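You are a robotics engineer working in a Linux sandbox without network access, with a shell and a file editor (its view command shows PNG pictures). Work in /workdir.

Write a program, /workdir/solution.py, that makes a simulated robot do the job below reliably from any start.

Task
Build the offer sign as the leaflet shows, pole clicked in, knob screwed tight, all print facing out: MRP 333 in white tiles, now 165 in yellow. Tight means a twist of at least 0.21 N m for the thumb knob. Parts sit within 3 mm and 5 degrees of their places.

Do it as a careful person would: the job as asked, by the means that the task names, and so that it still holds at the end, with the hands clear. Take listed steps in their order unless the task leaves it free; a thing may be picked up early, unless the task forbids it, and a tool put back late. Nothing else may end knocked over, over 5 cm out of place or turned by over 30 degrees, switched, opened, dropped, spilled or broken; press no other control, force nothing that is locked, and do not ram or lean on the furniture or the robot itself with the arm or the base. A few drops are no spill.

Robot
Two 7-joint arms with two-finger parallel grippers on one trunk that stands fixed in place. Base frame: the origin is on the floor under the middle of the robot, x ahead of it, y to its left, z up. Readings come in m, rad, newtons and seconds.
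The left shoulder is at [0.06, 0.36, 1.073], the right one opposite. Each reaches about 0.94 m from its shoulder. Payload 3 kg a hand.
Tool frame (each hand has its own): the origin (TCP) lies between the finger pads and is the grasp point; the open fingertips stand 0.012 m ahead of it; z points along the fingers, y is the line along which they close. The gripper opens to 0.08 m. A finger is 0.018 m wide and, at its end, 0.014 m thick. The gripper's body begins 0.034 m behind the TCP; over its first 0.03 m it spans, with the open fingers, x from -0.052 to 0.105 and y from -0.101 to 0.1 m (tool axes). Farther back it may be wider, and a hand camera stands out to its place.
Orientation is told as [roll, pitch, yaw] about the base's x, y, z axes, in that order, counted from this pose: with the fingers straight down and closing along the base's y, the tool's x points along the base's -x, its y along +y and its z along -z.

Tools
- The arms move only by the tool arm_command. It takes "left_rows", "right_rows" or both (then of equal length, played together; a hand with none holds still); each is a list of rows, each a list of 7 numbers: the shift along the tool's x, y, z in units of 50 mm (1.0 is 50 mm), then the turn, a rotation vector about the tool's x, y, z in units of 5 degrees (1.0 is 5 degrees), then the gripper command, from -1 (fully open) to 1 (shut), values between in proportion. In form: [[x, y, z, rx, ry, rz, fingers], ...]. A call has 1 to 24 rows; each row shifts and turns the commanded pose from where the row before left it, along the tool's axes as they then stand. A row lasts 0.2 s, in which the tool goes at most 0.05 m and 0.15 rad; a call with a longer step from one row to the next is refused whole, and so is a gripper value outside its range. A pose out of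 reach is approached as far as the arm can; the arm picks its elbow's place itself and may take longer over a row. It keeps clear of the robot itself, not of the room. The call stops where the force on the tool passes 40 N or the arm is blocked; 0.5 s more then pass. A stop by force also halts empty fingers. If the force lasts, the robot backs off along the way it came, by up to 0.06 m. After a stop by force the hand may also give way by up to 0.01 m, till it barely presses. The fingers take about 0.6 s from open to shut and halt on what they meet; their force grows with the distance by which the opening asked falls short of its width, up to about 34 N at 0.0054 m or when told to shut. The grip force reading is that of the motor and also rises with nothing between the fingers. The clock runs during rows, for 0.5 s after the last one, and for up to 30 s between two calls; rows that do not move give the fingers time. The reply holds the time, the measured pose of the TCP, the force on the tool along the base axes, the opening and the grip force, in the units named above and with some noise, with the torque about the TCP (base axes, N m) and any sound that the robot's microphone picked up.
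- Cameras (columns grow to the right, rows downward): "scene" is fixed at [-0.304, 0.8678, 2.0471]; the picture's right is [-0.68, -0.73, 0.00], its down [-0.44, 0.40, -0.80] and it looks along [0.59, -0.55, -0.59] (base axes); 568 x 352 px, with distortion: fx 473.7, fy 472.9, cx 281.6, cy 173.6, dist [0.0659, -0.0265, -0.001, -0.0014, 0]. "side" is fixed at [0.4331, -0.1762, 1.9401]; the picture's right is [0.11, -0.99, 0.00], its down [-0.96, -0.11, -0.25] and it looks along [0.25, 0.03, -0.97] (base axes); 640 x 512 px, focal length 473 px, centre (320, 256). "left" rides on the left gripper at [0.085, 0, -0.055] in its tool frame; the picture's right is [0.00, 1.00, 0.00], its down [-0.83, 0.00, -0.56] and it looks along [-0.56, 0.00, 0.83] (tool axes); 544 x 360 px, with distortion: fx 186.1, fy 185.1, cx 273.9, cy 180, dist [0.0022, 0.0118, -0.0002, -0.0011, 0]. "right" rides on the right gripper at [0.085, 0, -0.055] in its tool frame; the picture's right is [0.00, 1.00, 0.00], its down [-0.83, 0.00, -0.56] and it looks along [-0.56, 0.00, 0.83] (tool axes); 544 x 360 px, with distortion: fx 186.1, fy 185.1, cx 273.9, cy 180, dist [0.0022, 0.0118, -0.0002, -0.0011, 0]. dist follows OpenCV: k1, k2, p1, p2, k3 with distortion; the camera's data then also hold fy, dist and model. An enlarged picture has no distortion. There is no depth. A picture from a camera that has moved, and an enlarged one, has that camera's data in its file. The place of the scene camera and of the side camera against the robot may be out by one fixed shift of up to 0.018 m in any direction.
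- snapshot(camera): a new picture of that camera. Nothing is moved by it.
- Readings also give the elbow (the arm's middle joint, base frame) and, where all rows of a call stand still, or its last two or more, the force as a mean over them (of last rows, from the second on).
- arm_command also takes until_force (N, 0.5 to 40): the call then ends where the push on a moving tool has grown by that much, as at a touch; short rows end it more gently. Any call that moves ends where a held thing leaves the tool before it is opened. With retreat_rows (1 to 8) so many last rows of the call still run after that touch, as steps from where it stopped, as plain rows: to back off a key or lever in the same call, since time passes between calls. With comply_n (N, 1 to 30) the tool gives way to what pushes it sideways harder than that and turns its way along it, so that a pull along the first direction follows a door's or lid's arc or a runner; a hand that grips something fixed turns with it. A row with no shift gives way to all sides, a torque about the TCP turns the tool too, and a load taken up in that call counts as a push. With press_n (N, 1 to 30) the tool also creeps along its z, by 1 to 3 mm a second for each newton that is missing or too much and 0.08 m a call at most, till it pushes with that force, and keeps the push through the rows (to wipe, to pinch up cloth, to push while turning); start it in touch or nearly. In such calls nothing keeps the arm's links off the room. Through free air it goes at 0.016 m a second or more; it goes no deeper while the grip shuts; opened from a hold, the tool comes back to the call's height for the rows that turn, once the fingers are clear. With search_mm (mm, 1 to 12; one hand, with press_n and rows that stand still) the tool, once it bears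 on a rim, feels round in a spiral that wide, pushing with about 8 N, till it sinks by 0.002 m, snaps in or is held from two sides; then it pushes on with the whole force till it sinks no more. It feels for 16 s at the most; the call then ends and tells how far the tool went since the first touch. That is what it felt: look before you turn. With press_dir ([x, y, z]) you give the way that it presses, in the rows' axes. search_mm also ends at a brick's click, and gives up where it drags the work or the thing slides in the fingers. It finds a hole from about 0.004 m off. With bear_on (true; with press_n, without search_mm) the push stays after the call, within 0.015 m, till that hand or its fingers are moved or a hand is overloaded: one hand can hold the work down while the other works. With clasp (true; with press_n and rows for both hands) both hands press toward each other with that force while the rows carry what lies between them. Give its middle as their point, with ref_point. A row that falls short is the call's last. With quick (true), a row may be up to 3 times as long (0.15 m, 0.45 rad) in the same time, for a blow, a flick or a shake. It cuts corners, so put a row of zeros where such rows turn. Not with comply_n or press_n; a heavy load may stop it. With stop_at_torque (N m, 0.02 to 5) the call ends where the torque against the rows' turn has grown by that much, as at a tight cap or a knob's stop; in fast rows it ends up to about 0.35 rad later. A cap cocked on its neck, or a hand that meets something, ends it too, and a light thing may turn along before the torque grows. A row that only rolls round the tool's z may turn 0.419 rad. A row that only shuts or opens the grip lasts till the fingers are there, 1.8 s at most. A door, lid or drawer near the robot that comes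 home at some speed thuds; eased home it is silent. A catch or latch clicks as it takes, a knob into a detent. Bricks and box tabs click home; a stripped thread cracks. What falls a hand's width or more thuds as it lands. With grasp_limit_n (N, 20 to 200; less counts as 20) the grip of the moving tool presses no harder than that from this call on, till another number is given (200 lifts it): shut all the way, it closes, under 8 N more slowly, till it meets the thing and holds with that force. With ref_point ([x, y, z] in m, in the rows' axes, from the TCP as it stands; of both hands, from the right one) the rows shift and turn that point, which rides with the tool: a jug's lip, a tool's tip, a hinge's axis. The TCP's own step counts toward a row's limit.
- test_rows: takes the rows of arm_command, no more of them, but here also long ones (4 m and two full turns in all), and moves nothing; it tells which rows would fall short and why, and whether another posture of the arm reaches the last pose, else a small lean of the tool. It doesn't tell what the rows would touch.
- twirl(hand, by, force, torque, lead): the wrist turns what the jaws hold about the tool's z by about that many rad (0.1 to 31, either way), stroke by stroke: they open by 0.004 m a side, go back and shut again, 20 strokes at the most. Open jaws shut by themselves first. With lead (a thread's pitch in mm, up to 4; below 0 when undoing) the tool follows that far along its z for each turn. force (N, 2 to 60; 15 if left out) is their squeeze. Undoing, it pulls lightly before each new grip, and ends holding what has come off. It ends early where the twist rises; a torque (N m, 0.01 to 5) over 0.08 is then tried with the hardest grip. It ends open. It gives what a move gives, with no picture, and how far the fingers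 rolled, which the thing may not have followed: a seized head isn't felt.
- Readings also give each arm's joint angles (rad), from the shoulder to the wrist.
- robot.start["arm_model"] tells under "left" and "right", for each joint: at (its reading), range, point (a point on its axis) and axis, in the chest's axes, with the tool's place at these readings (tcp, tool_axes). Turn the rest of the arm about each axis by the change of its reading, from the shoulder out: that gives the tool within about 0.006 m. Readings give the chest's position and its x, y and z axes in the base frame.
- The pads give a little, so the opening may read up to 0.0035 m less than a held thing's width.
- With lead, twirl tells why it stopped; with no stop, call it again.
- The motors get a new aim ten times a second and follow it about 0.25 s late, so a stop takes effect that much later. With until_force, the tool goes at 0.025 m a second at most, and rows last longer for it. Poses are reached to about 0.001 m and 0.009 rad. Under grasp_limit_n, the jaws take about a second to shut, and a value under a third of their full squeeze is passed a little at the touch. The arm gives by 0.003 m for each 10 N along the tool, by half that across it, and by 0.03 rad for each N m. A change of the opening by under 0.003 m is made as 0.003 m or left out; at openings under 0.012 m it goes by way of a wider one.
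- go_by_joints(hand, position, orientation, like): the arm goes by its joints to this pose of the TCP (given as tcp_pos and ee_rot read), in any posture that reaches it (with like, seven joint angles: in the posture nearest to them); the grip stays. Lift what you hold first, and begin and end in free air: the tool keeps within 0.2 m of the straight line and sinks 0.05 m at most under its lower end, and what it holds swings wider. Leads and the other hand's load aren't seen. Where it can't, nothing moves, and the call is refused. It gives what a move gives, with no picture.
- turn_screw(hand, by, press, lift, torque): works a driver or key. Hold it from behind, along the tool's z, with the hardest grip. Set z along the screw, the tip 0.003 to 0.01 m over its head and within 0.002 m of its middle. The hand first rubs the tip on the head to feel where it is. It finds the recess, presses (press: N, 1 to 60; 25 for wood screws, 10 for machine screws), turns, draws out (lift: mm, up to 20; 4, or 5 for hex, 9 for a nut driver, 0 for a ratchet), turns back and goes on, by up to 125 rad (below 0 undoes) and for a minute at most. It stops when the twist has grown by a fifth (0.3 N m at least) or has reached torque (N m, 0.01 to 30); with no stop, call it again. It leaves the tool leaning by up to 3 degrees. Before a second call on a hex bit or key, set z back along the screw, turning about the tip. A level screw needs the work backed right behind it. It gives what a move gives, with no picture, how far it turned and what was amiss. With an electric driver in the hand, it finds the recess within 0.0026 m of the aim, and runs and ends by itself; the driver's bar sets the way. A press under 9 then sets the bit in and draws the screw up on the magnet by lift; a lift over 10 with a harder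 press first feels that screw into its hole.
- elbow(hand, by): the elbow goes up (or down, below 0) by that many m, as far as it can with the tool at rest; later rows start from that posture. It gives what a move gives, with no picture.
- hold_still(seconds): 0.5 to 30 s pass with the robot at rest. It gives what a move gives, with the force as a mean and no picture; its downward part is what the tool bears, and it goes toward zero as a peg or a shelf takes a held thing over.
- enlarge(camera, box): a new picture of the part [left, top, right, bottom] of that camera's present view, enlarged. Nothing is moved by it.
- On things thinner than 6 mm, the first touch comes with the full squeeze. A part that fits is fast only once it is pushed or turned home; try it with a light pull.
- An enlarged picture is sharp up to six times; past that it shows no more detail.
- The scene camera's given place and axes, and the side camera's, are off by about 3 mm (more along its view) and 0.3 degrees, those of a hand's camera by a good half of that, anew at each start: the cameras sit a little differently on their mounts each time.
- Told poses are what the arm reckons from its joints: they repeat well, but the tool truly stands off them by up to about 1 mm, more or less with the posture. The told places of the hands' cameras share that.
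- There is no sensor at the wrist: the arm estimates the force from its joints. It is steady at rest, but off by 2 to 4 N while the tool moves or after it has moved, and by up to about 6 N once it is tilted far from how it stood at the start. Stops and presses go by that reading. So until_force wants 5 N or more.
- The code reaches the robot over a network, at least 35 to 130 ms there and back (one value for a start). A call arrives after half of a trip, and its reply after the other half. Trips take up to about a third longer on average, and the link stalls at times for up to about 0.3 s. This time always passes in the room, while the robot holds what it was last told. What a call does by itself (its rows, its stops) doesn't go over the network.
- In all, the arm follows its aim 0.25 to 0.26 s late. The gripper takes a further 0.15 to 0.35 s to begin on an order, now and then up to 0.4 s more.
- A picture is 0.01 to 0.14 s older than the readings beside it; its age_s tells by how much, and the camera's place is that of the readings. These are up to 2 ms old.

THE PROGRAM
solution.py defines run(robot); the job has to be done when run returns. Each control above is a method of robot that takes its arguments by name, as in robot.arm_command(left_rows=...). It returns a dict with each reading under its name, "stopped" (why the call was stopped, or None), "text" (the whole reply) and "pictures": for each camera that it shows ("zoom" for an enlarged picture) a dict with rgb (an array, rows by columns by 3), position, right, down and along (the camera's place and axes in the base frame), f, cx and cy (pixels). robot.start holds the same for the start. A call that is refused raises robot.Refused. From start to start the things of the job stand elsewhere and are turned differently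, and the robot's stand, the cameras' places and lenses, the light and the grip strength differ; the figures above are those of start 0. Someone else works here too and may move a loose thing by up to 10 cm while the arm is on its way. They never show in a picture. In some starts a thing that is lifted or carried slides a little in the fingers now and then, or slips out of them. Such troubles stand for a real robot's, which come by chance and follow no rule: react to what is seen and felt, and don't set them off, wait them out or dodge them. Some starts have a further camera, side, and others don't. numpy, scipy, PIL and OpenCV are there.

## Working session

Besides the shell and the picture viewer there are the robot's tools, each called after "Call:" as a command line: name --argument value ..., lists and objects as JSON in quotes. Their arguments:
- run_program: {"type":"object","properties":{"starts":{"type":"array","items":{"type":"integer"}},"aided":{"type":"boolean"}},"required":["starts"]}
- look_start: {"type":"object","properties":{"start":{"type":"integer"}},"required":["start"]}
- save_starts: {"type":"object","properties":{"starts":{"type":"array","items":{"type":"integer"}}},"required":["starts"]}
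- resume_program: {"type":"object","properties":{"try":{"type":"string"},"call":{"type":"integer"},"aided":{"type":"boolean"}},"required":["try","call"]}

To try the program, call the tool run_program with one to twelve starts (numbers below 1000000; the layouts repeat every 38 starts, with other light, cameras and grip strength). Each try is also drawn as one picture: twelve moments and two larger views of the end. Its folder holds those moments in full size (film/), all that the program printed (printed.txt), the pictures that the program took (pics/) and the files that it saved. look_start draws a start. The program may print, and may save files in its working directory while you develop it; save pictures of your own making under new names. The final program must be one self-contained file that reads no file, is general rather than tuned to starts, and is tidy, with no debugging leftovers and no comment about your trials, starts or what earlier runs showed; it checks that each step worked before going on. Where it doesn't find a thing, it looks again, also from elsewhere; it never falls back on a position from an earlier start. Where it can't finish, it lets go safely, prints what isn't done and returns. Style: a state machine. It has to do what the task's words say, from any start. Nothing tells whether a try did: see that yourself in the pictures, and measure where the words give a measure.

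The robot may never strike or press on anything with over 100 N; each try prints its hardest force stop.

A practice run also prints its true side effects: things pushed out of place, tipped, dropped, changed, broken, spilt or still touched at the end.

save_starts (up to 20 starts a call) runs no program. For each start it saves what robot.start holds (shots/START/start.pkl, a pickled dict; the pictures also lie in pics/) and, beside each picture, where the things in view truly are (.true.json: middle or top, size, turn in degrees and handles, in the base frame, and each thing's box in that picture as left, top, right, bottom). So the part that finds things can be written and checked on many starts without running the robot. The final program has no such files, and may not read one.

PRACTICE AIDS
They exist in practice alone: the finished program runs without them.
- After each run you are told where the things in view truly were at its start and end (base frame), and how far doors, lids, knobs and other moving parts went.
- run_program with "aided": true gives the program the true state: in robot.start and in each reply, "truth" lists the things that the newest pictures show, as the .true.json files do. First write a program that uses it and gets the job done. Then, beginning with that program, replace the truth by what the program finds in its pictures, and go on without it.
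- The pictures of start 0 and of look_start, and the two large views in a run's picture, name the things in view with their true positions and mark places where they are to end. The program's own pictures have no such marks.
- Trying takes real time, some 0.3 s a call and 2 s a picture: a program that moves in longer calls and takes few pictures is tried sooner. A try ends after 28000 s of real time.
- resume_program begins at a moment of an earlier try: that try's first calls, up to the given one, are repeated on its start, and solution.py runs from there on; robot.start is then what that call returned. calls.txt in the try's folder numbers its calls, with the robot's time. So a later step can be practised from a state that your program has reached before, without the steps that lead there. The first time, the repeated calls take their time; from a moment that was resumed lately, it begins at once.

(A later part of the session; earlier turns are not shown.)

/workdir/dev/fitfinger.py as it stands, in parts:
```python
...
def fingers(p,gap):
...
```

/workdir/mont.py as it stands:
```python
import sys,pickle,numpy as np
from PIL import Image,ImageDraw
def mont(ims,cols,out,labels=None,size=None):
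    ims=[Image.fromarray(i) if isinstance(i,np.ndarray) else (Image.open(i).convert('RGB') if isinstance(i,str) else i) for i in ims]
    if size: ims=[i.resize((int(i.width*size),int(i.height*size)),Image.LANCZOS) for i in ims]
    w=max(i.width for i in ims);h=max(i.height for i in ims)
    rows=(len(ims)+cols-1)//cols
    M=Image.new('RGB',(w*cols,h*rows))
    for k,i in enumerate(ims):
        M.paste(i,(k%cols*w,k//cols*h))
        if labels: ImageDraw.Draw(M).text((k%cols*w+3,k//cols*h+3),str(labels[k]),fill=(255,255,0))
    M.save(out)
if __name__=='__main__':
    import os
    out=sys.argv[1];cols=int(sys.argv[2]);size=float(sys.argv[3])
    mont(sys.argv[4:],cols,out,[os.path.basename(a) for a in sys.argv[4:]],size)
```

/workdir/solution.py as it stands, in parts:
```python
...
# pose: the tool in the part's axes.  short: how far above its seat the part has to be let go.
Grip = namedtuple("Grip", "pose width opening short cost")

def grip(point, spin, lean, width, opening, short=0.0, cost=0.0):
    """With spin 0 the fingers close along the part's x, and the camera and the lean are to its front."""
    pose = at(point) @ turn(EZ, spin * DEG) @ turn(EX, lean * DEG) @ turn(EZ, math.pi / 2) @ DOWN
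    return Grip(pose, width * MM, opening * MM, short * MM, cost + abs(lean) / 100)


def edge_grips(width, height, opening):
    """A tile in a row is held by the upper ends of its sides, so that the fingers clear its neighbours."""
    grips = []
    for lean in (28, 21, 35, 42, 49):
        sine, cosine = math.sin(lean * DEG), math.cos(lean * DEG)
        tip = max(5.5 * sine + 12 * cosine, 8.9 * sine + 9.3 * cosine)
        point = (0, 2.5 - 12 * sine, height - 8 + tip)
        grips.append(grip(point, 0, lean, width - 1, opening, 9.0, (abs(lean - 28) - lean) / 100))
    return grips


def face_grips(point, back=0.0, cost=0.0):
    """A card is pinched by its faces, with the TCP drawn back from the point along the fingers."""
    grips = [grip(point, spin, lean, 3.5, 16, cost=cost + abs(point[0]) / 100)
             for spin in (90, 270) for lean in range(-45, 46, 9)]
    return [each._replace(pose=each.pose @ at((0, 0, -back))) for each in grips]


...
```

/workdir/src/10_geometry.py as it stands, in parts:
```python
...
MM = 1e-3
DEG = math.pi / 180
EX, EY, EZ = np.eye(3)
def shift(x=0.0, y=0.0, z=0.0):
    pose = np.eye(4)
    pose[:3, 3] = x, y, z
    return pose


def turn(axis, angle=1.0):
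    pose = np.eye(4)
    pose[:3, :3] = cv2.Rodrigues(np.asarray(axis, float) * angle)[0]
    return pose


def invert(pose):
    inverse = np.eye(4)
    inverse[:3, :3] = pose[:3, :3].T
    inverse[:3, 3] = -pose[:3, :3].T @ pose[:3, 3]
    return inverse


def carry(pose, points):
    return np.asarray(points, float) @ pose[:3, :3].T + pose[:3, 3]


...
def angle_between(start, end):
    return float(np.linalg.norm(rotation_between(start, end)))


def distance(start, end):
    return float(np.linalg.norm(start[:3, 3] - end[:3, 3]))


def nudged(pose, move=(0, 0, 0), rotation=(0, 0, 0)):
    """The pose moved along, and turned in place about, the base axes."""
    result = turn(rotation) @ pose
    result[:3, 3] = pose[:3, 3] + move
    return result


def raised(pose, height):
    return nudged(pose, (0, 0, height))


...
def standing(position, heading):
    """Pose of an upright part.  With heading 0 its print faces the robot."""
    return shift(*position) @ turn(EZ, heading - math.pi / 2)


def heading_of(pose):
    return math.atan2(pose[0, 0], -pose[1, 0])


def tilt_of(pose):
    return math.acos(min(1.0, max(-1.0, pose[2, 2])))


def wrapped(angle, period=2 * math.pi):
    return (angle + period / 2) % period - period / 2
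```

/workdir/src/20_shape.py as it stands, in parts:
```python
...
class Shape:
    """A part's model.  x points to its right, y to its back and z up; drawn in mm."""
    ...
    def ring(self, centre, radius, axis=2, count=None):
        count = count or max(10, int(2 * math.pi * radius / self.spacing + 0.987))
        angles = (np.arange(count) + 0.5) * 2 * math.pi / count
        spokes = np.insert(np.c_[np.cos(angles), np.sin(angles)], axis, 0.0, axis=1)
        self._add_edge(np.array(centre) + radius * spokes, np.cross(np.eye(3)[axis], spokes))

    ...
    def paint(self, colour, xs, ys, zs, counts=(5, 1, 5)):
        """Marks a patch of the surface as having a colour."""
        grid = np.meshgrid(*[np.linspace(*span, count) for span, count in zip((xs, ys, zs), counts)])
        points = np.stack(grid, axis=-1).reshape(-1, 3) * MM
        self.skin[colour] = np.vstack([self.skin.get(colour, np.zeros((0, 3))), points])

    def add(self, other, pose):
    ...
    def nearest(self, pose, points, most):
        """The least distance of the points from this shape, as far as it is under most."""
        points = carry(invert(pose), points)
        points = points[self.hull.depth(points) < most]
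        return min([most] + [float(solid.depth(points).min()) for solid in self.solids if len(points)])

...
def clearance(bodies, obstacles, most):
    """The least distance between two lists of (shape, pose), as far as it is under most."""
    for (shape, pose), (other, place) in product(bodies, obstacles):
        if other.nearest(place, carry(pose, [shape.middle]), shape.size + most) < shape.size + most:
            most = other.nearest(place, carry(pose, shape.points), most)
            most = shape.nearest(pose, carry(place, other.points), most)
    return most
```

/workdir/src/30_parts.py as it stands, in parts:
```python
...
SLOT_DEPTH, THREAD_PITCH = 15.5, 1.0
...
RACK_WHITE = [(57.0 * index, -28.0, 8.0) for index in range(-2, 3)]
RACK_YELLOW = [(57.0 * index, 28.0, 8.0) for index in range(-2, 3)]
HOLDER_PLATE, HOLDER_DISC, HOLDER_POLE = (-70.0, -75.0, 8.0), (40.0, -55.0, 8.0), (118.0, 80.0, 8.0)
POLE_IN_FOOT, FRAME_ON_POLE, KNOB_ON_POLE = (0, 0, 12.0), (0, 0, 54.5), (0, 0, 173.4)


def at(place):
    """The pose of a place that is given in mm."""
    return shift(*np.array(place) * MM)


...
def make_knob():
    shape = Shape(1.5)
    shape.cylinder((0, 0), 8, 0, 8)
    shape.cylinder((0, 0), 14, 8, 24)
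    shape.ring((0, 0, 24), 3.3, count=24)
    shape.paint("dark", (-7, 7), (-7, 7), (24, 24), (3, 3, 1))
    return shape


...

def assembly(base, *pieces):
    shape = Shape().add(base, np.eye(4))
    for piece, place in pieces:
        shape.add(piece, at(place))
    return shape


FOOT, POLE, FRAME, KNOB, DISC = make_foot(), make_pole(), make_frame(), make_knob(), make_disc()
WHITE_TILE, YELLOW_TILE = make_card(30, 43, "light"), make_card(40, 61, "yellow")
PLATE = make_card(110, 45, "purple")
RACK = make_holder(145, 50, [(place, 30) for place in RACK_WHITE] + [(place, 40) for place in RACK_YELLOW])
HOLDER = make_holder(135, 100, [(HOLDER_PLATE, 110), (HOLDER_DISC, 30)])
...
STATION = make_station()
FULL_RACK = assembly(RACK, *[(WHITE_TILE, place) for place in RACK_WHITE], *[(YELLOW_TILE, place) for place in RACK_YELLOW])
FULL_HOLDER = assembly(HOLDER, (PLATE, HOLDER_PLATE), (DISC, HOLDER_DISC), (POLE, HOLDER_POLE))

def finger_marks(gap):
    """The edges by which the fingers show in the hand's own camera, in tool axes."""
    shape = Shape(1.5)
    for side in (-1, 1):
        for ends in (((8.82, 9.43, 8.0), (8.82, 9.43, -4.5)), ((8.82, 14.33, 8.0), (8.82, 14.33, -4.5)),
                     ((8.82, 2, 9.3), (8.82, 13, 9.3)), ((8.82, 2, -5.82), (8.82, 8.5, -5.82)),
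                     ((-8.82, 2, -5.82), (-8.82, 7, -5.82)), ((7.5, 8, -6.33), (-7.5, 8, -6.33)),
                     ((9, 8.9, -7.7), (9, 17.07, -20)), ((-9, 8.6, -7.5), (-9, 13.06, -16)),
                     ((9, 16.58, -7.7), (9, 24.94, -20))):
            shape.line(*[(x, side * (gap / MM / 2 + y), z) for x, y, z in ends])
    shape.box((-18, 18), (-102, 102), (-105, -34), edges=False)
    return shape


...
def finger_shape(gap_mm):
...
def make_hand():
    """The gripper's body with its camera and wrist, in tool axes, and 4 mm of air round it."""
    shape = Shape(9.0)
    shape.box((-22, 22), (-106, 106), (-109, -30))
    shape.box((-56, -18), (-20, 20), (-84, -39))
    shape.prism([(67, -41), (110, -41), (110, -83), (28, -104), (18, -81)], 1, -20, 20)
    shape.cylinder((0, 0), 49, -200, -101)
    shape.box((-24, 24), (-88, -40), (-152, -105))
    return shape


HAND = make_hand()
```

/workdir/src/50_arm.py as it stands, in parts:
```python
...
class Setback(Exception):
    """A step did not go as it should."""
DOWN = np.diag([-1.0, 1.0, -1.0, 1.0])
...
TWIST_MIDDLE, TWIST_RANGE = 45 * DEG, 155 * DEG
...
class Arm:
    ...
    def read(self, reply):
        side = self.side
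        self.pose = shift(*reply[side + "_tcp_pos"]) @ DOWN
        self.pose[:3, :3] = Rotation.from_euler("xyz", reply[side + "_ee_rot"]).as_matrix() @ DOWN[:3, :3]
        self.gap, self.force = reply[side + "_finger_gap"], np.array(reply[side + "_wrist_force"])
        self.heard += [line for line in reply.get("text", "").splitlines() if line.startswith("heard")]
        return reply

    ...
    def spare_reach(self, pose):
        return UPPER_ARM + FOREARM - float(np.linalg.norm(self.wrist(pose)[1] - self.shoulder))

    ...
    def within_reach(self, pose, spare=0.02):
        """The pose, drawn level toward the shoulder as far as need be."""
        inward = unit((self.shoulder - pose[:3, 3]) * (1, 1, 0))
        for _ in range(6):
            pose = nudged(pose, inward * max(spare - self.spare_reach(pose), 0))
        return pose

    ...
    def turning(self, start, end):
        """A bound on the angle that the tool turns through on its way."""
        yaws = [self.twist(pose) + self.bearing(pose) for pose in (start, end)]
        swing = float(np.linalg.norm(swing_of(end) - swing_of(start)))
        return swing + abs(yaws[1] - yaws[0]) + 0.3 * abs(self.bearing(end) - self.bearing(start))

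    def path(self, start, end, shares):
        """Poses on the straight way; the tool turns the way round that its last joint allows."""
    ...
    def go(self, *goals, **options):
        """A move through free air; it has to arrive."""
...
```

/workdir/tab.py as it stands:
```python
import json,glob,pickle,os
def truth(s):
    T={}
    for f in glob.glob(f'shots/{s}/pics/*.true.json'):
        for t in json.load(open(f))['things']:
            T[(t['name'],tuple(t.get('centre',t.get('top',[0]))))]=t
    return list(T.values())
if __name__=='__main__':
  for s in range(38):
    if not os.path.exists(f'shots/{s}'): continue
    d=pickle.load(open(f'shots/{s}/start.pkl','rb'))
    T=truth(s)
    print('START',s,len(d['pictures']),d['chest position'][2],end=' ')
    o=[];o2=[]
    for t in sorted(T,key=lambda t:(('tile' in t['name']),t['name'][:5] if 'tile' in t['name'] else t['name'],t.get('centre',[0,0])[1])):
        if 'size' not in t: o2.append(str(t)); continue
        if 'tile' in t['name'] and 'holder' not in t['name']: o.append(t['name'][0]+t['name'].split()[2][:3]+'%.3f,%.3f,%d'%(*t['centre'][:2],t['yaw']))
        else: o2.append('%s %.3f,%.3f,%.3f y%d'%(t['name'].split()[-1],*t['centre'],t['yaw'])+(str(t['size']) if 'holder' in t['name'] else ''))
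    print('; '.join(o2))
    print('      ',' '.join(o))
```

Call:
resume_program --try "runs/017_start37" --call 79 --aided true

```text
start 37: the program ran to its end; ended at 149 s after 54 calls; force stops 0; side effects: sg knob is still touched; picture: runs/024_start37/film.png
truly, at the start (base frame, m): sign foot middle [0.606, -0.075, 0.9], turned -87.0 degrees; sign frame middle [0.664, -0.303, 0.944], turned -90.0 degrees; name plate middle [0.545, -0.255, 0.906], turned -90.0 degrees; offer disc middle [0.565, -0.365, 0.929], turned -90.0 degrees; white number three tile middle [0.552, 0.349, 0.905], turned -90.0 degrees; white number three tile middle [0.552, 0.235, 0.905], turned -90.0 degrees; white number three tile middle [0.552, 0.121, 0.905], turned -90.0 degrees; yellow number one tile middle [0.608, 0.235, 0.914], turned -90.0 degrees; yellow number six tile middle [0.608, 0.121, 0.914], turned -90.0 degrees; yellow number five tile middle [0.608, 0.349, 0.914], turned -90.0 degrees; sign pole middle [0.7, -0.443, 0.974], turned -90.0 degrees; thumb knob middle [0.522, -0.523, 0.888], turned -163.0 degrees; price card middle [0.866, 0.339, 1.214], turned -90.0 degrees; sign parts holder middle [0.62, -0.325, 0.895], turned -90.0 degrees; offer sign leaflet middle [0.78, 0.292, 1.009], turned -78.0 degrees; yellow number seven tile middle [0.608, 0.292, 0.914], turned -90.0 degrees
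truly, at the end (base frame, m): sign foot middle [0.606, -0.075, 0.9], turned -87.0 degrees; sign frame middle [0.617, -0.075, 1.002], turned -87.0 degrees; name plate middle [0.545, -0.255, 0.906], turned -90.0 degrees; offer disc middle [0.565, -0.365, 0.929], turned -90.0 degrees; white number three tile middle [0.552, 0.349, 0.905], turned -90.0 degrees; white number three tile middle [0.552, 0.235, 0.905], turned -90.0 degrees; white number three tile middle [0.552, 0.121, 0.905], turned -90.0 degrees; yellow number one tile middle [0.608, 0.235, 0.914], turned -90.0 degrees; yellow number six tile middle [0.608, 0.121, 0.914], turned -90.0 degrees; yellow number five tile middle [0.608, 0.349, 0.914], turned -90.0 degrees; sign pole middle [0.648, -0.073, 0.979], turned -87.0 degrees; thumb knob middle [0.652, -0.061, 1.075], turned -178.0 degrees; white number eight tile middle [0.552, 0.292, 0.905], turned -90.0 degrees; sponge middle [0.785, -0.26, 0.892]; yellow number eight tile middle [0.608, 0.178, 0.914], turned -90.0 degrees; yellow number seven tile middle [0.608, 0.292, 0.914], turned -90.0 degrees
truly, parts that move: spray bottle trigger turns from 0 (shut) to 20 (open) degrees: -0 at the start, -0 to -0 on the way, -0 at the end
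start [([0.648, -0.073, 1.079], -163.0, 0)] [647.3 -74.0 1085.8] h-87.0 t179.8 0.0267 [-0.6 -0.7 -0.3]
released [([0.648, -0.074, 1.079], -163.0, 0)] [646.9 -74.7 1085.9] h-87.0 t179.7 0.0478 [-1. -1.  0.]
lifted [([0.648, -0.074, 1.085], -162.0, 0)] [647.4 -73.8 1092.6] h-87.0 t179.6 0.0267 [-0.6  0.4 -0.2]
touch True
down 1.0 [([0.648, -0.073, 1.079], -163.0, 0)] [647.3 -73.7 1086.2] h-87.1 t179.8 0.0267 [ 0.   0.  -0.3]
released [([0.648, -0.073, 1.079], -163.0, 0)] [646.6 -73.2 1086.2] h-87.1 t179.8 0.0478 [-0.5  1.1  0.2]
lifted [([0.648, -0.074, 1.085], -163.0, 0)] [647.6 -73.8 1091.9] h-87.1 t179.7 0.0267 [-0.3  0.4 -1. ]
touch True
down 1.8 [([0.648, -0.073, 1.079], -163.0, 0)] [647.4 -73.6 1086.3] h-87.1 t179.7 0.0267 [ 1.5 -1.5 -0.7]
released [([0.648, -0.073, 1.079], -163.0, 0)] [647.1 -72.3 1086.0] h-87.1 t179.7 0.0478 [-0.4  0.   0.5]
lifted [([0.648, -0.074, 1.085], -163.0, 0)] [647.4 -73.9 1092.2] h-87.1 t179.7 0.0267 [-0.7  1.3 -0.3]
touch True
down 2.6 [([0.648, -0.071, 1.081], -162.0, 0)] [647.8 -71.0 1088.1] h-87.1 t179.7 0.0267 [0.2 0.1 0.6]
released [([0.652, -0.061, 1.075], -178.0, 100)] [647.8 -71.0 1088.1] h-87.1 t179.7 0.0478 [0.1 0.1 0.5]
```

```bash
cd /workdir
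cat dev/e10.py; python3 - <<'EOF'
import tab
for s in range(38):
    T={t['name']:t for t in tab.truth(s)}
    o=[(n,t.get('tilt')) for n,t in T.items() if t.get('tilt')]
    k=T['thumb knob']['centre']; r=T['yellow number one tile']['centre']; f=T['sign foot']['centre']
    print(s,o,'knob X %.0f Y %.0f z %.0f'%((r[1]-k[1])*1e3,(k[0]-r[0]+.028)*1e3,k[2]*1e3),'foot X %.0f Y %.0f'%((r[1]-f[1])*1e3,(f[0]-r[0]+.028)*1e3))
EOF
```

```text
def run(robot):
    def tr():
        T={t['name']:t for t in robot.snapshot(camera='right')['truth']}
        return [T[n]['yaw'] for n in ('thumb knob','sign foot','sign frame') if n in T]
    O=-0.1
    def rot(deg,n=1,g=O,**k):
        r=robot.arm_command(right_rows=[[0,0,0,0,0,deg/5/n,g]]*n,**k); return r
    rot(0)
    print('free',[rot(d)['right_torque'][2] for d in (3,3,3,3,-3,-3,-3,-3,3,3,3)])
    for t in (0.05,0.1,0.15,0.2):
        rot(-10,2); a=rot(10,10,stop_at_torque=t); rot(3); b=rot(10,10,stop_at_torque=t); print('free',t,'reversed',bool(a['stopped']),'same way',bool(b['stopped']))
    for t in (0.1,0.15,0.2,0.25,0.3,0.35,0.4,0.45,0.5,0.6):
        rot(-10,2); rot(3); a=rot(0,g=1); b=rot(15,15,g=1,stop_at_torque=t); y=tr()
        print(t,bool(b['stopped']),'turned',round((a['right_ee_rot'][2]-b['right_ee_rot'][2])/DEG,1),a['right_torque'][2],b['right_torque'][2],a['right_finger_gap'],a['right_grip_force'],y); rot(0); print('     ',tr())
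0 [] knob X 580 Y -73 z 888 foot X 292 Y 55
1 [] knob X 635 Y 233 z 888 foot X 281 Y 79
2 [] knob X 757 Y 152 z 888 foot X 295 Y 34
3 [] knob X 759 Y -34 z 888 foot X 305 Y 46
4 [] knob X 629 Y 231 z 888 foot X 295 Y 66
5 [] knob X 506 Y 1 z 896 foot X 293 Y 60
6 [] knob X 585 Y 225 z 888 foot X 293 Y 29
7 [] knob X 670 Y -75 z 888 foot X 304 Y 53
8 [] knob X 742 Y 120 z 888 foot X 285 Y 47
9 [] knob X 691 Y 12 z 896 foot X 301 Y 92
10 [('sign frame', 3)] knob X 481 Y -94 z 888 foot X 298 Y 26
11 [('sign frame', 3)] knob X 765 Y -36 z 888 foot X 294 Y 37
12 [] knob X 757 Y 143 z 888 foot X 296 Y 56
13 [] knob X 738 Y 53 z 888 foot X 295 Y 51
14 [('thumb knob', 180)] knob X 766 Y 26 z 888 foot X 295 Y 44
15 [] knob X 586 Y 198 z 888 foot X 295 Y 36
16 [] knob X 644 Y 195 z 888 foot X 305 Y 36
17 [] knob X 742 Y 26 z 888 foot X 297 Y 87
18 [] knob X 650 Y 82 z 896 foot X 294 Y 39
19 [] knob X 694 Y 230 z 888 foot X 302 Y 38
20 [] knob X 675 Y 246 z 888 foot X 289 Y 43
21 [('price card', 90)] knob X 622 Y 226 z 888 foot X 312 Y 90
22 [] knob X 750 Y -23 z 888 foot X 313 Y 79
23 [] knob X 772 Y -84 z 888 foot X 301 Y 42
24 [] knob X 587 Y 254 z 888 foot X 299 Y 25
25 [] knob X 727 Y 91 z 888 foot X 283 Y 36
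26 [] knob X 743 Y -39 z 888 foot X 310 Y 81
27 [] knob X 607 Y 249 z 888 foot X 297 Y 53
28 [] knob X 770 Y 76 z 888 foot X 292 Y 24
29 [] knob X 828 Y 54 z 888 foot X 301 Y 27
30 [] knob X 690 Y 8 z 896 foot X 299 Y 30
31 [('thumb knob', 180)] knob X 782 Y 50 z 888 foot X 297 Y 43
32 [] knob X 622 Y -87 z 888 foot X 289 Y 25
33 [('price card', 90)] knob X 769 Y -34 z 888 foot X 310 Y 77
34 [] knob X 255 Y -77 z 888 foot X 285 Y 60
35 [] knob X 361 Y -67 z 888 foot X 296 Y 93
36 [] knob X 728 Y 85 z 888 foot X 287 Y 64
37 [('price card', 90)] knob X 758 Y -58 z 888 foot X 310 Y 26
```

```bash
cd /workdir && python3 mont.py v/m.png 3 1 runs/011_start3/pics/002_zoom.png runs/011_start3/pics/003_zoom.png runs/011_start3/pics/004_zoom.png runs/011_start3/pics/007_zoom.png runs/011_start3/pics/008_zoom.png runs/011_start3/pics/009_zoom.png
```

```text
(no output)
```

View /workdir/v/m.png

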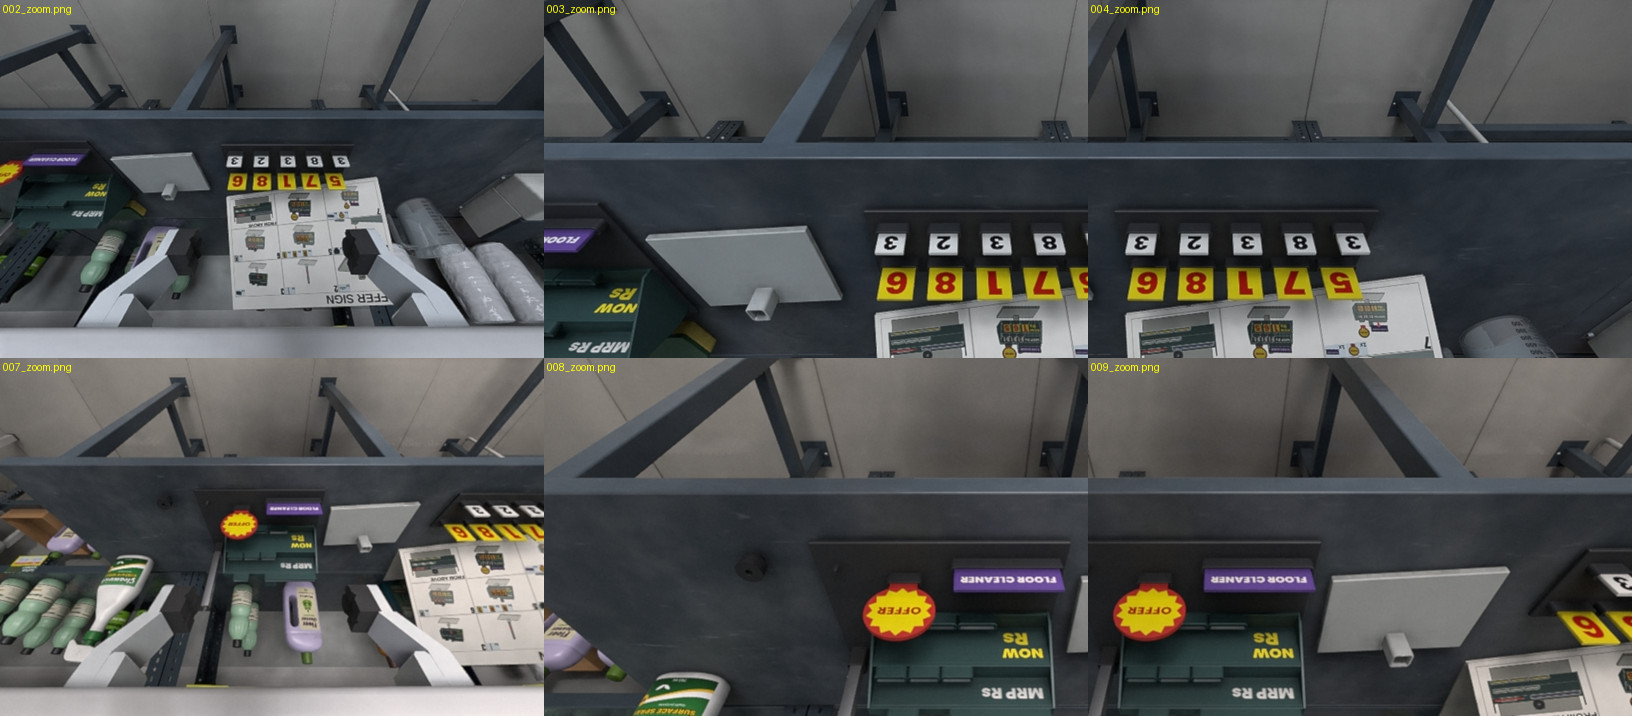

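```bash
cd /workdir
python3 - <<'EOF'
import re
p='src/30_parts.py'; t=open(p).read()
t=t.replace('''POLE_IN_FOOT, FRAME_ON_POLE, KNOB_ON_POLE = (0, 0, 12.0), (0, 0, 54.5), (0, 0, 173.4)
''','''POLE_IN_FOOT, FRAME_ON_POLE, KNOB_ON_FRAME = (0, 0, 12.0), (0, 0, 54.5), (0, 0, 118.9)
SLEEVE_MOUTH = (0, 0, 69.3)
''')
t=t.replace('''    shape.ring((0, 0, 24), 3.3, count=24)
    shape.paint("dark", (-7, 7), (-7, 7), (24, 24), (3, 3, 1))
''','''    for level in (0, 24):
        shape.ring((0, 0, level), 3.3, count=24)
        shape.paint("dark", (-5, 5), (-5, 5), (level, level), (2, 2, 1))
    for side in (-14, 14):
        shape.paint("dark", (-2, 2), (side, side), (12, 20), (2, 1, 2))
''')
a=t.index('def assembly('); b=t.index('FOOT, POLE, FRAME, KNOB, DISC =')
t=t[:a]+t[b:]
a=t.index('FULL_RACK ='); b=t.index('\n\ndef finger_marks')
t=t[:a]+'''TILES = (WHITE_TILE, YELLOW_TILE)
CARDS = (*TILES, PLATE, DISC)


@lru_cache(maxsize=None)
def ways_to_rest(shape):
    """The poses in which a shape may be found on a level top, with its middle over the origin."""
    all_round = range(0, 360, 15)
    if shape is KNOB:
        ways = [(0, 0), (180, 0), *product([90], range(0, 360, 20))]
    elif shape in CARDS:
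        ways = product([90, -90], all_round)
    elif shape is POLE:
        ways = product([90], all_round)
    else:
        ways = product([0], range(-30, 31, 15) if shape in (RACK, HOLDER) else all_round)
    poses = [standing((0, 0, 0), heading * DEG) @ turn(EX, tumble * DEG) for tumble, heading in ways]
    return [nudged(pose, -np.append(carry(pose, shape.middle)[:2], carry(pose, shape.corners)[:, 2].min()))
            for pose in poses]
'''+t[b:]
t=t.replace("(18, -81)], 1, -20, 20)","(18, -81)], 1, -17, 17)").replace("and 4 mm of air round it","and a little air round it")
open(p,'w').write(t)

p='src/10_geometry.py'; t=open(p).read()
t=t.replace('''def wrapped(''','''def righted(pose, pivot):
    """The pose with its tilt taken out by a turn about the pivot."""
    upright = standing((0, 0, 0), heading_of(pose))
    return nudged(upright, pivot - carry(upright, carry(invert(pose), pivot)))


def wrapped(''')
open(p,'w').write(t)
EOF
cat > src/60_world.py <<'EOF'


# ---------------------------------------------------------------------------
# The world as it is believed to be, and free ways through it.
# ---------------------------------------------------------------------------

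SAFE_GAP, FOREARM_RADIUS = 14 * MM, 0.06


class Thing:
    """Something that stands on its own, sits in a seat of another thing, or is held by an arm."""

    def __init__(self, name, shape):
        self.name, self.shape = name, shape
        self.base = self.seat = self.offset = self.digit = None
        self.sure = self.fast = False
        self.misses = 0

    @property
    def root(self):
        return self.base.root if isinstance(self.base, Thing) else self

    @property
    def known(self):
        return self.root.offset is not None

    @property
    def pose(self):
        return self.offset if self.base is None else self.base.pose @ self.offset

    @pose.setter
    def pose(self, pose):
        self.offset = pose if self.base is None else invert(self.base.pose) @ pose

    @property
    def body(self):
        return self.shape, self.pose

    @property
    def corners(self):
        return carry(self.pose, self.shape.corners)

    @property
    def middle(self):
        return carry(self.pose, self.shape.middle)

    def attach(self, base, offset, seat=None):
        self.base, self.offset, self.seat, self.fast = base, offset, seat, False

    def lose(self):
        """Keeps the pose only as a hint of where to look."""
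        self.attach(None, self.pose)
        self.sure = False


class Seat:
    """A place on a base for a part of one shape, whose tip enters it so many mm above its end."""

    def __init__(self, base, shape, offset, entry, turns=(0,), tip=(0, 0, 0)):
        self.base, self.shape, self.entry, self.tip = base, shape, entry * MM, np.array(tip) * MM
        self.offsets = [offset @ turn(EZ, angle * DEG) for angle in turns]

    def goal(self, offset):
        """Where the part is to end; a tilt of the base counts only for the place of the mouth."""
        mouth = carry(self.base.pose, carry(offset, self.tip) + self.entry * EZ)
        return righted(self.base.pose, mouth) @ offset

    def misfit(self, pose):
        """How far a part at the pose stands beside its seat, above it, and tilted or turned in it."""
        offset = min(self.offsets, key=lambda each: angle_between(self.base.pose @ each, pose))
        error = invert(self.base.pose @ offset) @ pose
        move = carry(error, self.shape.middle) - self.shape.middle
        angle = tilt_of(error) if self.shape is KNOB else angle_between(np.eye(4), error)
        return math.hypot(*move[:2]), move[2], angle


class World:
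    def __init__(self):
        self.station, self.rack = Thing("station", STATION), Thing("tile rack", RACK)
        self.holder, self.foot = Thing("parts holder", HOLDER), Thing("foot", FOOT)
        self.pole, self.frame, self.knob = Thing("pole", POLE), Thing("frame", FRAME), Thing("knob", KNOB)
        self.plate, self.disc = Thing("name plate", PLATE), Thing("disc", DISC)
        self.tiles = [Thing("white tile", WHITE_TILE) for _ in RACK_WHITE]
        self.tiles += [Thing("yellow tile", YELLOW_TILE) for _ in RACK_YELLOW]
        self.things = [self.station, self.rack, self.holder, self.foot, self.pole, self.frame, self.knob,
                       self.plate, self.disc, *self.tiles]
        self.stores = []
        for tile, place in zip(self.tiles, RACK_WHITE + RACK_YELLOW):
            self.store(tile, Seat(self.rack, tile.shape, at(place), SLOT_DEPTH, (0, 180)))
        self.store(self.plate, Seat(self.holder, PLATE, at(HOLDER_PLATE), SLOT_DEPTH, (0, 180)))
        self.store(self.disc, Seat(self.holder, DISC, at(HOLDER_DISC), SLOT_DEPTH, (0, 180)))
        self.store(self.pole, Seat(self.holder, POLE, at(HOLDER_POLE), 30.0, QUARTERS))

    def store(self, part, seat):
        self.stores.append(seat)
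        part.attach(seat.base, seat.offsets[0], seat)

    def occupant(self, seat):
        return next((thing for thing in self.things if thing.seat is seat), None)

    def load_of(self, arm):
        return next((thing for thing in self.things if thing.base is arm), None)

    def family(self, root):
        return [thing for thing in self.things if thing.root is root]

    def whole(self, root):
        """The shape of a thing together with all that sits in it."""
        shape = Shape()
        for thing in self.family(root):
            pose, link = np.eye(4), thing
            while link is not root:
                pose, link = link.offset @ pose, link.base
            shape.add(thing.shape, pose)
        return shape

    def bodies(self, *but):
        return [thing.body for thing in self.things if thing.known and thing not in but]

    def table_spots(self, rights, backs):
        """Points of the table top, given in m to the right of and behind the middle of the station."""
        return carry(self.station.pose, [(right, back, 0.0) for right, back in product(rights, backs)])

    def arm_bodies(self, arm, pose, opening, *but):
        load = self.load_of(arm)
        bodies = [(finger_shape(round(opening / MM)), pose), (HAND, pose)]
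        return bodies + ([(load.shape, pose @ load.offset)] if load and load not in but else [])

    def lowest(self, arm, pose):
        return min(carry(place, shape.corners)[:, 2].min() for shape, place in self.arm_bodies(arm, pose, arm.gap))

    def room(self, arm, pose, opening, *but):
        """The least clearance of the arm and its load at a pose, up to the safe gap."""
        obstacles = self.bodies(self.load_of(arm), *but)
        forearm = arm.forearm(pose)
        least = min([shape.nearest(place, forearm, SAFE_GAP + FOREARM_RADIUS) - FOREARM_RADIUS
                     for shape, place in obstacles], default=SAFE_GAP)
        return clearance(self.arm_bodies(arm, pose, opening, *but), obstacles, least)

    def route(self, arm, goal):
        """The poses by which the arm gets to the goal without touching anything."""
        start, opening = arm.aim, max(arm.opening, arm.gap)
        ends = [(pose, self.room(arm, pose, opening) - 2 * MM) for pose in (start, goal)]
        least_spare = min(0.006, arm.spare_reach(start), arm.spare_reach(goal)) - MM

        def free(pose):
            need = min(SAFE_GAP - 2 * MM, *(room + 0.2 * distance(pose, end) for end, room in ends))
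            return self.room(arm, pose, opening) >= need

        for vias in detours(arm, start, goal):
            poses = []
            for first, second in zip([start, *vias], [*vias, goal]):
                count = math.ceil((distance(first, second) + 0.13 * arm.turning(first, second)) / 0.016 + 1e-9)
                poses += arm.path(first, second, (np.arange(count) + 1) / count)
            if all(arm.spare_reach(pose) > least_spare for pose in poses) and all(
                    free(pose) for first in (2, 0, 1, 3) for pose in poses[first::4]):
                return [*vias, goal]
        raise Setback(f"the {arm.side} arm has no free way")


def detours(arm, start, goal):
    """Ways from start to goal, the plainest first."""
    yield []
    top = max(start[2, 3], goal[2, 3])
    for back, rise in product((0.0, 0.07, 0.15), (0.0, 0.04, 0.08, 0.13, 0.19)):
        ends = [arm.within_reach(nudged(pose, (-back, 0, top + rise - pose[2, 3]))) for pose in (start, goal)]
        yield [via for via, end in zip(ends, (start, goal)) if distance(via, end) > 4 * MM]
        if rise and distance(*ends) + 0.13 * arm.turning(*ends) > 0.15:
            halfway = arm.path(*ends, [0.5])[0]
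            yield [ends[0], arm.within_reach(nudged(halfway, (-0.12, 0, 0.03))), ends[1]]
    chance = np.random.default_rng(0)
    for _ in range(60):
        yield [arm.within_reach(nudged(pose, chance.uniform((-0.16, -0.1, 0), (0.02, 0.1, 0.2))))
               for pose in (start, goal)]
EOF
sed -i 's/^SLEEVE_MOUTH = (0, 0, 69.3)$/SLEEVE_MOUTH = (0, 0, 69.3)\nQUARTERS, TWELFTHS = range(0, 360, 90), range(0, 360, 30)/' src/30_parts.py
cat > src/65_grips.py <<'EOF'


# ---------------------------------------------------------------------------
# Grips, and the choice of an arm, a grip and a stop on the way for moving a part.
# ---------------------------------------------------------------------------

LEAST_SPARE, MOST_LEAN, RELEASE = 4 * MM, 61 * DEG, 8 * MM
KNOB_GRASP, KNOB_LOOSE = 21.0, 5.5

# pose: the tool in the part's axes.  short: how far above the end of a seat the part has to be let go.
Grip = namedtuple("Grip", "pose width opening short cost")
# offset: the part's end pose in the axes of the seat's base.
Move = namedtuple("Move", "cost arm part grip seat offset")


def grip(point, spin, lean, width, opening, back=0.0, short=0.0, cost=0.0):
    """With spin 0 the fingers close along the part's x, and the camera and the lean are to its front."""
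    pose = at(point) @ turn(EZ, spin * DEG) @ turn(EX, lean * DEG) @ turn(EZ, math.pi / 2) @ DOWN @ at((0, 0, -back))
    return Grip(pose, width * MM, opening * MM, short * MM, cost)


def edge_grips(width, height, opening):
    """A tile in a row is held by the upper ends of its sides, so that the fingers clear its neighbours."""
    grips = []
    for lean in (28, 21, 35, 42, 49):
        sine, cosine = math.sin(lean * DEG), math.cos(lean * DEG)
        tip = max(5.5 * sine + 12 * cosine, 8.9 * sine + 9.3 * cosine)
        point = (0, 2.5 - 12 * sine, height - 8 + tip)
        grips.append(grip(point, 0, lean, width - 1, opening, short=9.0, cost=(abs(lean - 28) - lean) / 100))
    return grips


def face_grips(point, back=0.0, cost=0.0):
    """A card is pinched by its faces, with the TCP drawn back from the point along the fingers."""
    return [grip(point, spin, lean, 3.5, 16, back, cost=cost + abs(point[0]) / 100)
            for spin in (90, 270) for lean in range(-45, 46, 9)]


def knob_grips():
    """Round its head: from above, from the side of the boss, or with the very tips of the fingers."""
    above = [((0, 0, KNOB_GRASP), lean, 0, 0.0) for lean in (0, 10, 20, 27, 34, 40)]
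    aside = [((0, 0, 16), lean, 2.5, 0.2) for lean in (40, 50)]
    below = [((0, 0, 11), lean, 2.5, 0.2) for lean in (130, 140)]
    tips = [((0, 0, 17), lean, 8, 0.8) for lean in (30, 35, 40, 45)]
    return [grip(point, spin, side * lean, 27.2, 46, back, cost=cost)
            for point, lean, back, cost in above + aside + below + tips for spin in TWELFTHS for side in {1, -1}]


GRIPS = {
    FOOT: [grip((0, 0, 40), spin, lean, 25.5, 50) for spin in (0, 90, 270) for lean in range(-30, 31, 10)],
    POLE: [grip((0, 0, 158), spin, lean, 16, 40) for spin in QUARTERS for lean in range(-40, 41, 10)],
    FRAME: [grip((0, 0, 110), 180, lean, 23.7, 46) for lean in (-17, -9, 0, 10, 20)]
           + [grip((0, 0, 110), 0, lean, 23.7, 46, cost=0.6) for lean in (17, 9, 0, -10, -20)],
    KNOB: knob_grips(),
    YELLOW_TILE: edge_grips(40, 61, 43.2) + face_grips((0, 0, 58), cost=0.5),
    WHITE_TILE: edge_grips(30, 43, 38) + face_grips((0, 0, 42), cost=0.5),
    PLATE: [each for x in (0, 12, -12, 25, -25, -38) for each in face_grips((x, 0, 42))],
    DISC: face_grips((0, 0, 55), back=16),
}


def strain(arm, pose, rise):
    """How hard it is for the arm to stand at the pose and to rise from it; infinite if it cannot."""
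    if -pose[2, 2] < math.cos(MOST_LEAN) or abs(pose[2, 1]) > 0.12:
        return math.inf
    spare, twist = min(arm.spare_reach(pose), arm.spare_reach(raised(pose, rise))), abs(arm.twist(pose))
    if spare < LEAST_SPARE or twist > TWIST_RANGE:
        return math.inf
    return 12 * max(0.04 - spare, 0) + max(twist - TWIST_RANGE + 0.3, 0) + 0.3 * math.acos(min(1.0, -pose[2, 2]))


def moves_in_reach(arms, part, start, seat):
    """The moves that would take the part from the start into the seat, the easiest first."""
    goals, moves = [seat.goal(offset) for offset in seat.offsets], []
    lift = (part.seat.entry if part.seat else 0.008) + 0.005
    for arm, each in product(arms, GRIPS[part.shape]):
        taking = each.cost + strain(arm, start @ each.pose, lift)
        for goal, offset in zip(goals, seat.offsets) if taking < math.inf else ():
            cost = taking + strain(arm, goal @ each.pose, seat.entry + 0.012)
            if cost < math.inf:
                moves.append(Move(cost + 0.05 * angle_between(start, goal), arm, part, each, seat, offset))
    return sorted(moves, key=lambda move: move.cost)


def direct_move(world, arms, part, start, seat):
    """The easiest move for which the hand has room at both ends, or None."""

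    def roomy(arm, pose, opening):
        return all(world.room(arm, raised(pose, rise), opening, part) > 0.4 * MM for rise in (0, 0.012, 0.025))

    takes = {}
    for move in moves_in_reach(arms, part, start, seat):
        arm, each = move.arm, move.grip
        if (arm, id(each)) not in takes:
            takes[arm, id(each)] = roomy(arm, start @ each.pose, each.opening)
        end = raised(seat.goal(move.offset), each.short) @ each.pose
        if takes[arm, id(each)] and roomy(arm, end, each.width + RELEASE):
            return move
    return None


def stops(world, part):
    """Seats where a part can wait to be taken anew: its free stores, or for the knob the bare table."""
    if part.shape is not KNOB:
        return [seat for seat in world.stores if seat.shape is part.shape and world.occupant(seat) in (None, part)]
    others = world.bodies(part, world.station)
    spots = [spot for spot in world.table_spots(np.arange(0.44, 0.9, 0.04), (-0.07, -0.03, 0.01))
             if clearance([(KNOB, shift(*spot))], others, 0.06) > 0.04]
    spots.sort(key=lambda spot: spot[0] - clearance([(KNOB, shift(*spot))], others, 0.1))
    rests = ways_to_rest(KNOB)
    return [Seat(world.station, KNOB, invert(world.station.pose) @ shift(*spot) @ rest, 0.0, TWELFTHS)
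            for spot in spots[:3] for rest in rests[:1] + rests[2:]]


def next_move(world, arms, parts, seat):
    """The move that brings one of the parts into the seat, or to a stop from which it gets there."""
    moves = [direct_move(world, arms, part, part.pose, seat) for part in parts]
    if any(moves):
        return min(filter(None, moves), key=lambda move: move.cost)
    for part in parts:
        for stop in stops(world, part):
            for offsets in [stop.offsets] if part.shape is KNOB else [[offset] for offset in stop.offsets]:
                way = copy.copy(stop)
                way.offsets = offsets
                first = direct_move(world, arms, part, part.pose, way)
                if first and direct_move(world, arms, part, stop.goal(first.offset), seat):
                    return first._replace(seat=stop)
    raise Setback(f"no hand can bring the {parts[0].name} to its place")


def twirl_stand(arms, knob):
    """The strain, arm and upright tool pose with which a knob at this pose is best turned."""
    stands = []
    for arm in arms:
        pose = shift(*knob[:3, 3]) @ at((0, 0, KNOB_GRASP)) @ DOWN
        pose = turn_to_twist(arm, pose, -arm.handedness * 0.0)
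        stands.append((strain(arm, pose, 0.02), arm, pose))
    return min(stands, key=lambda stand: stand[0])
EOF
```

```text
(no output)
```

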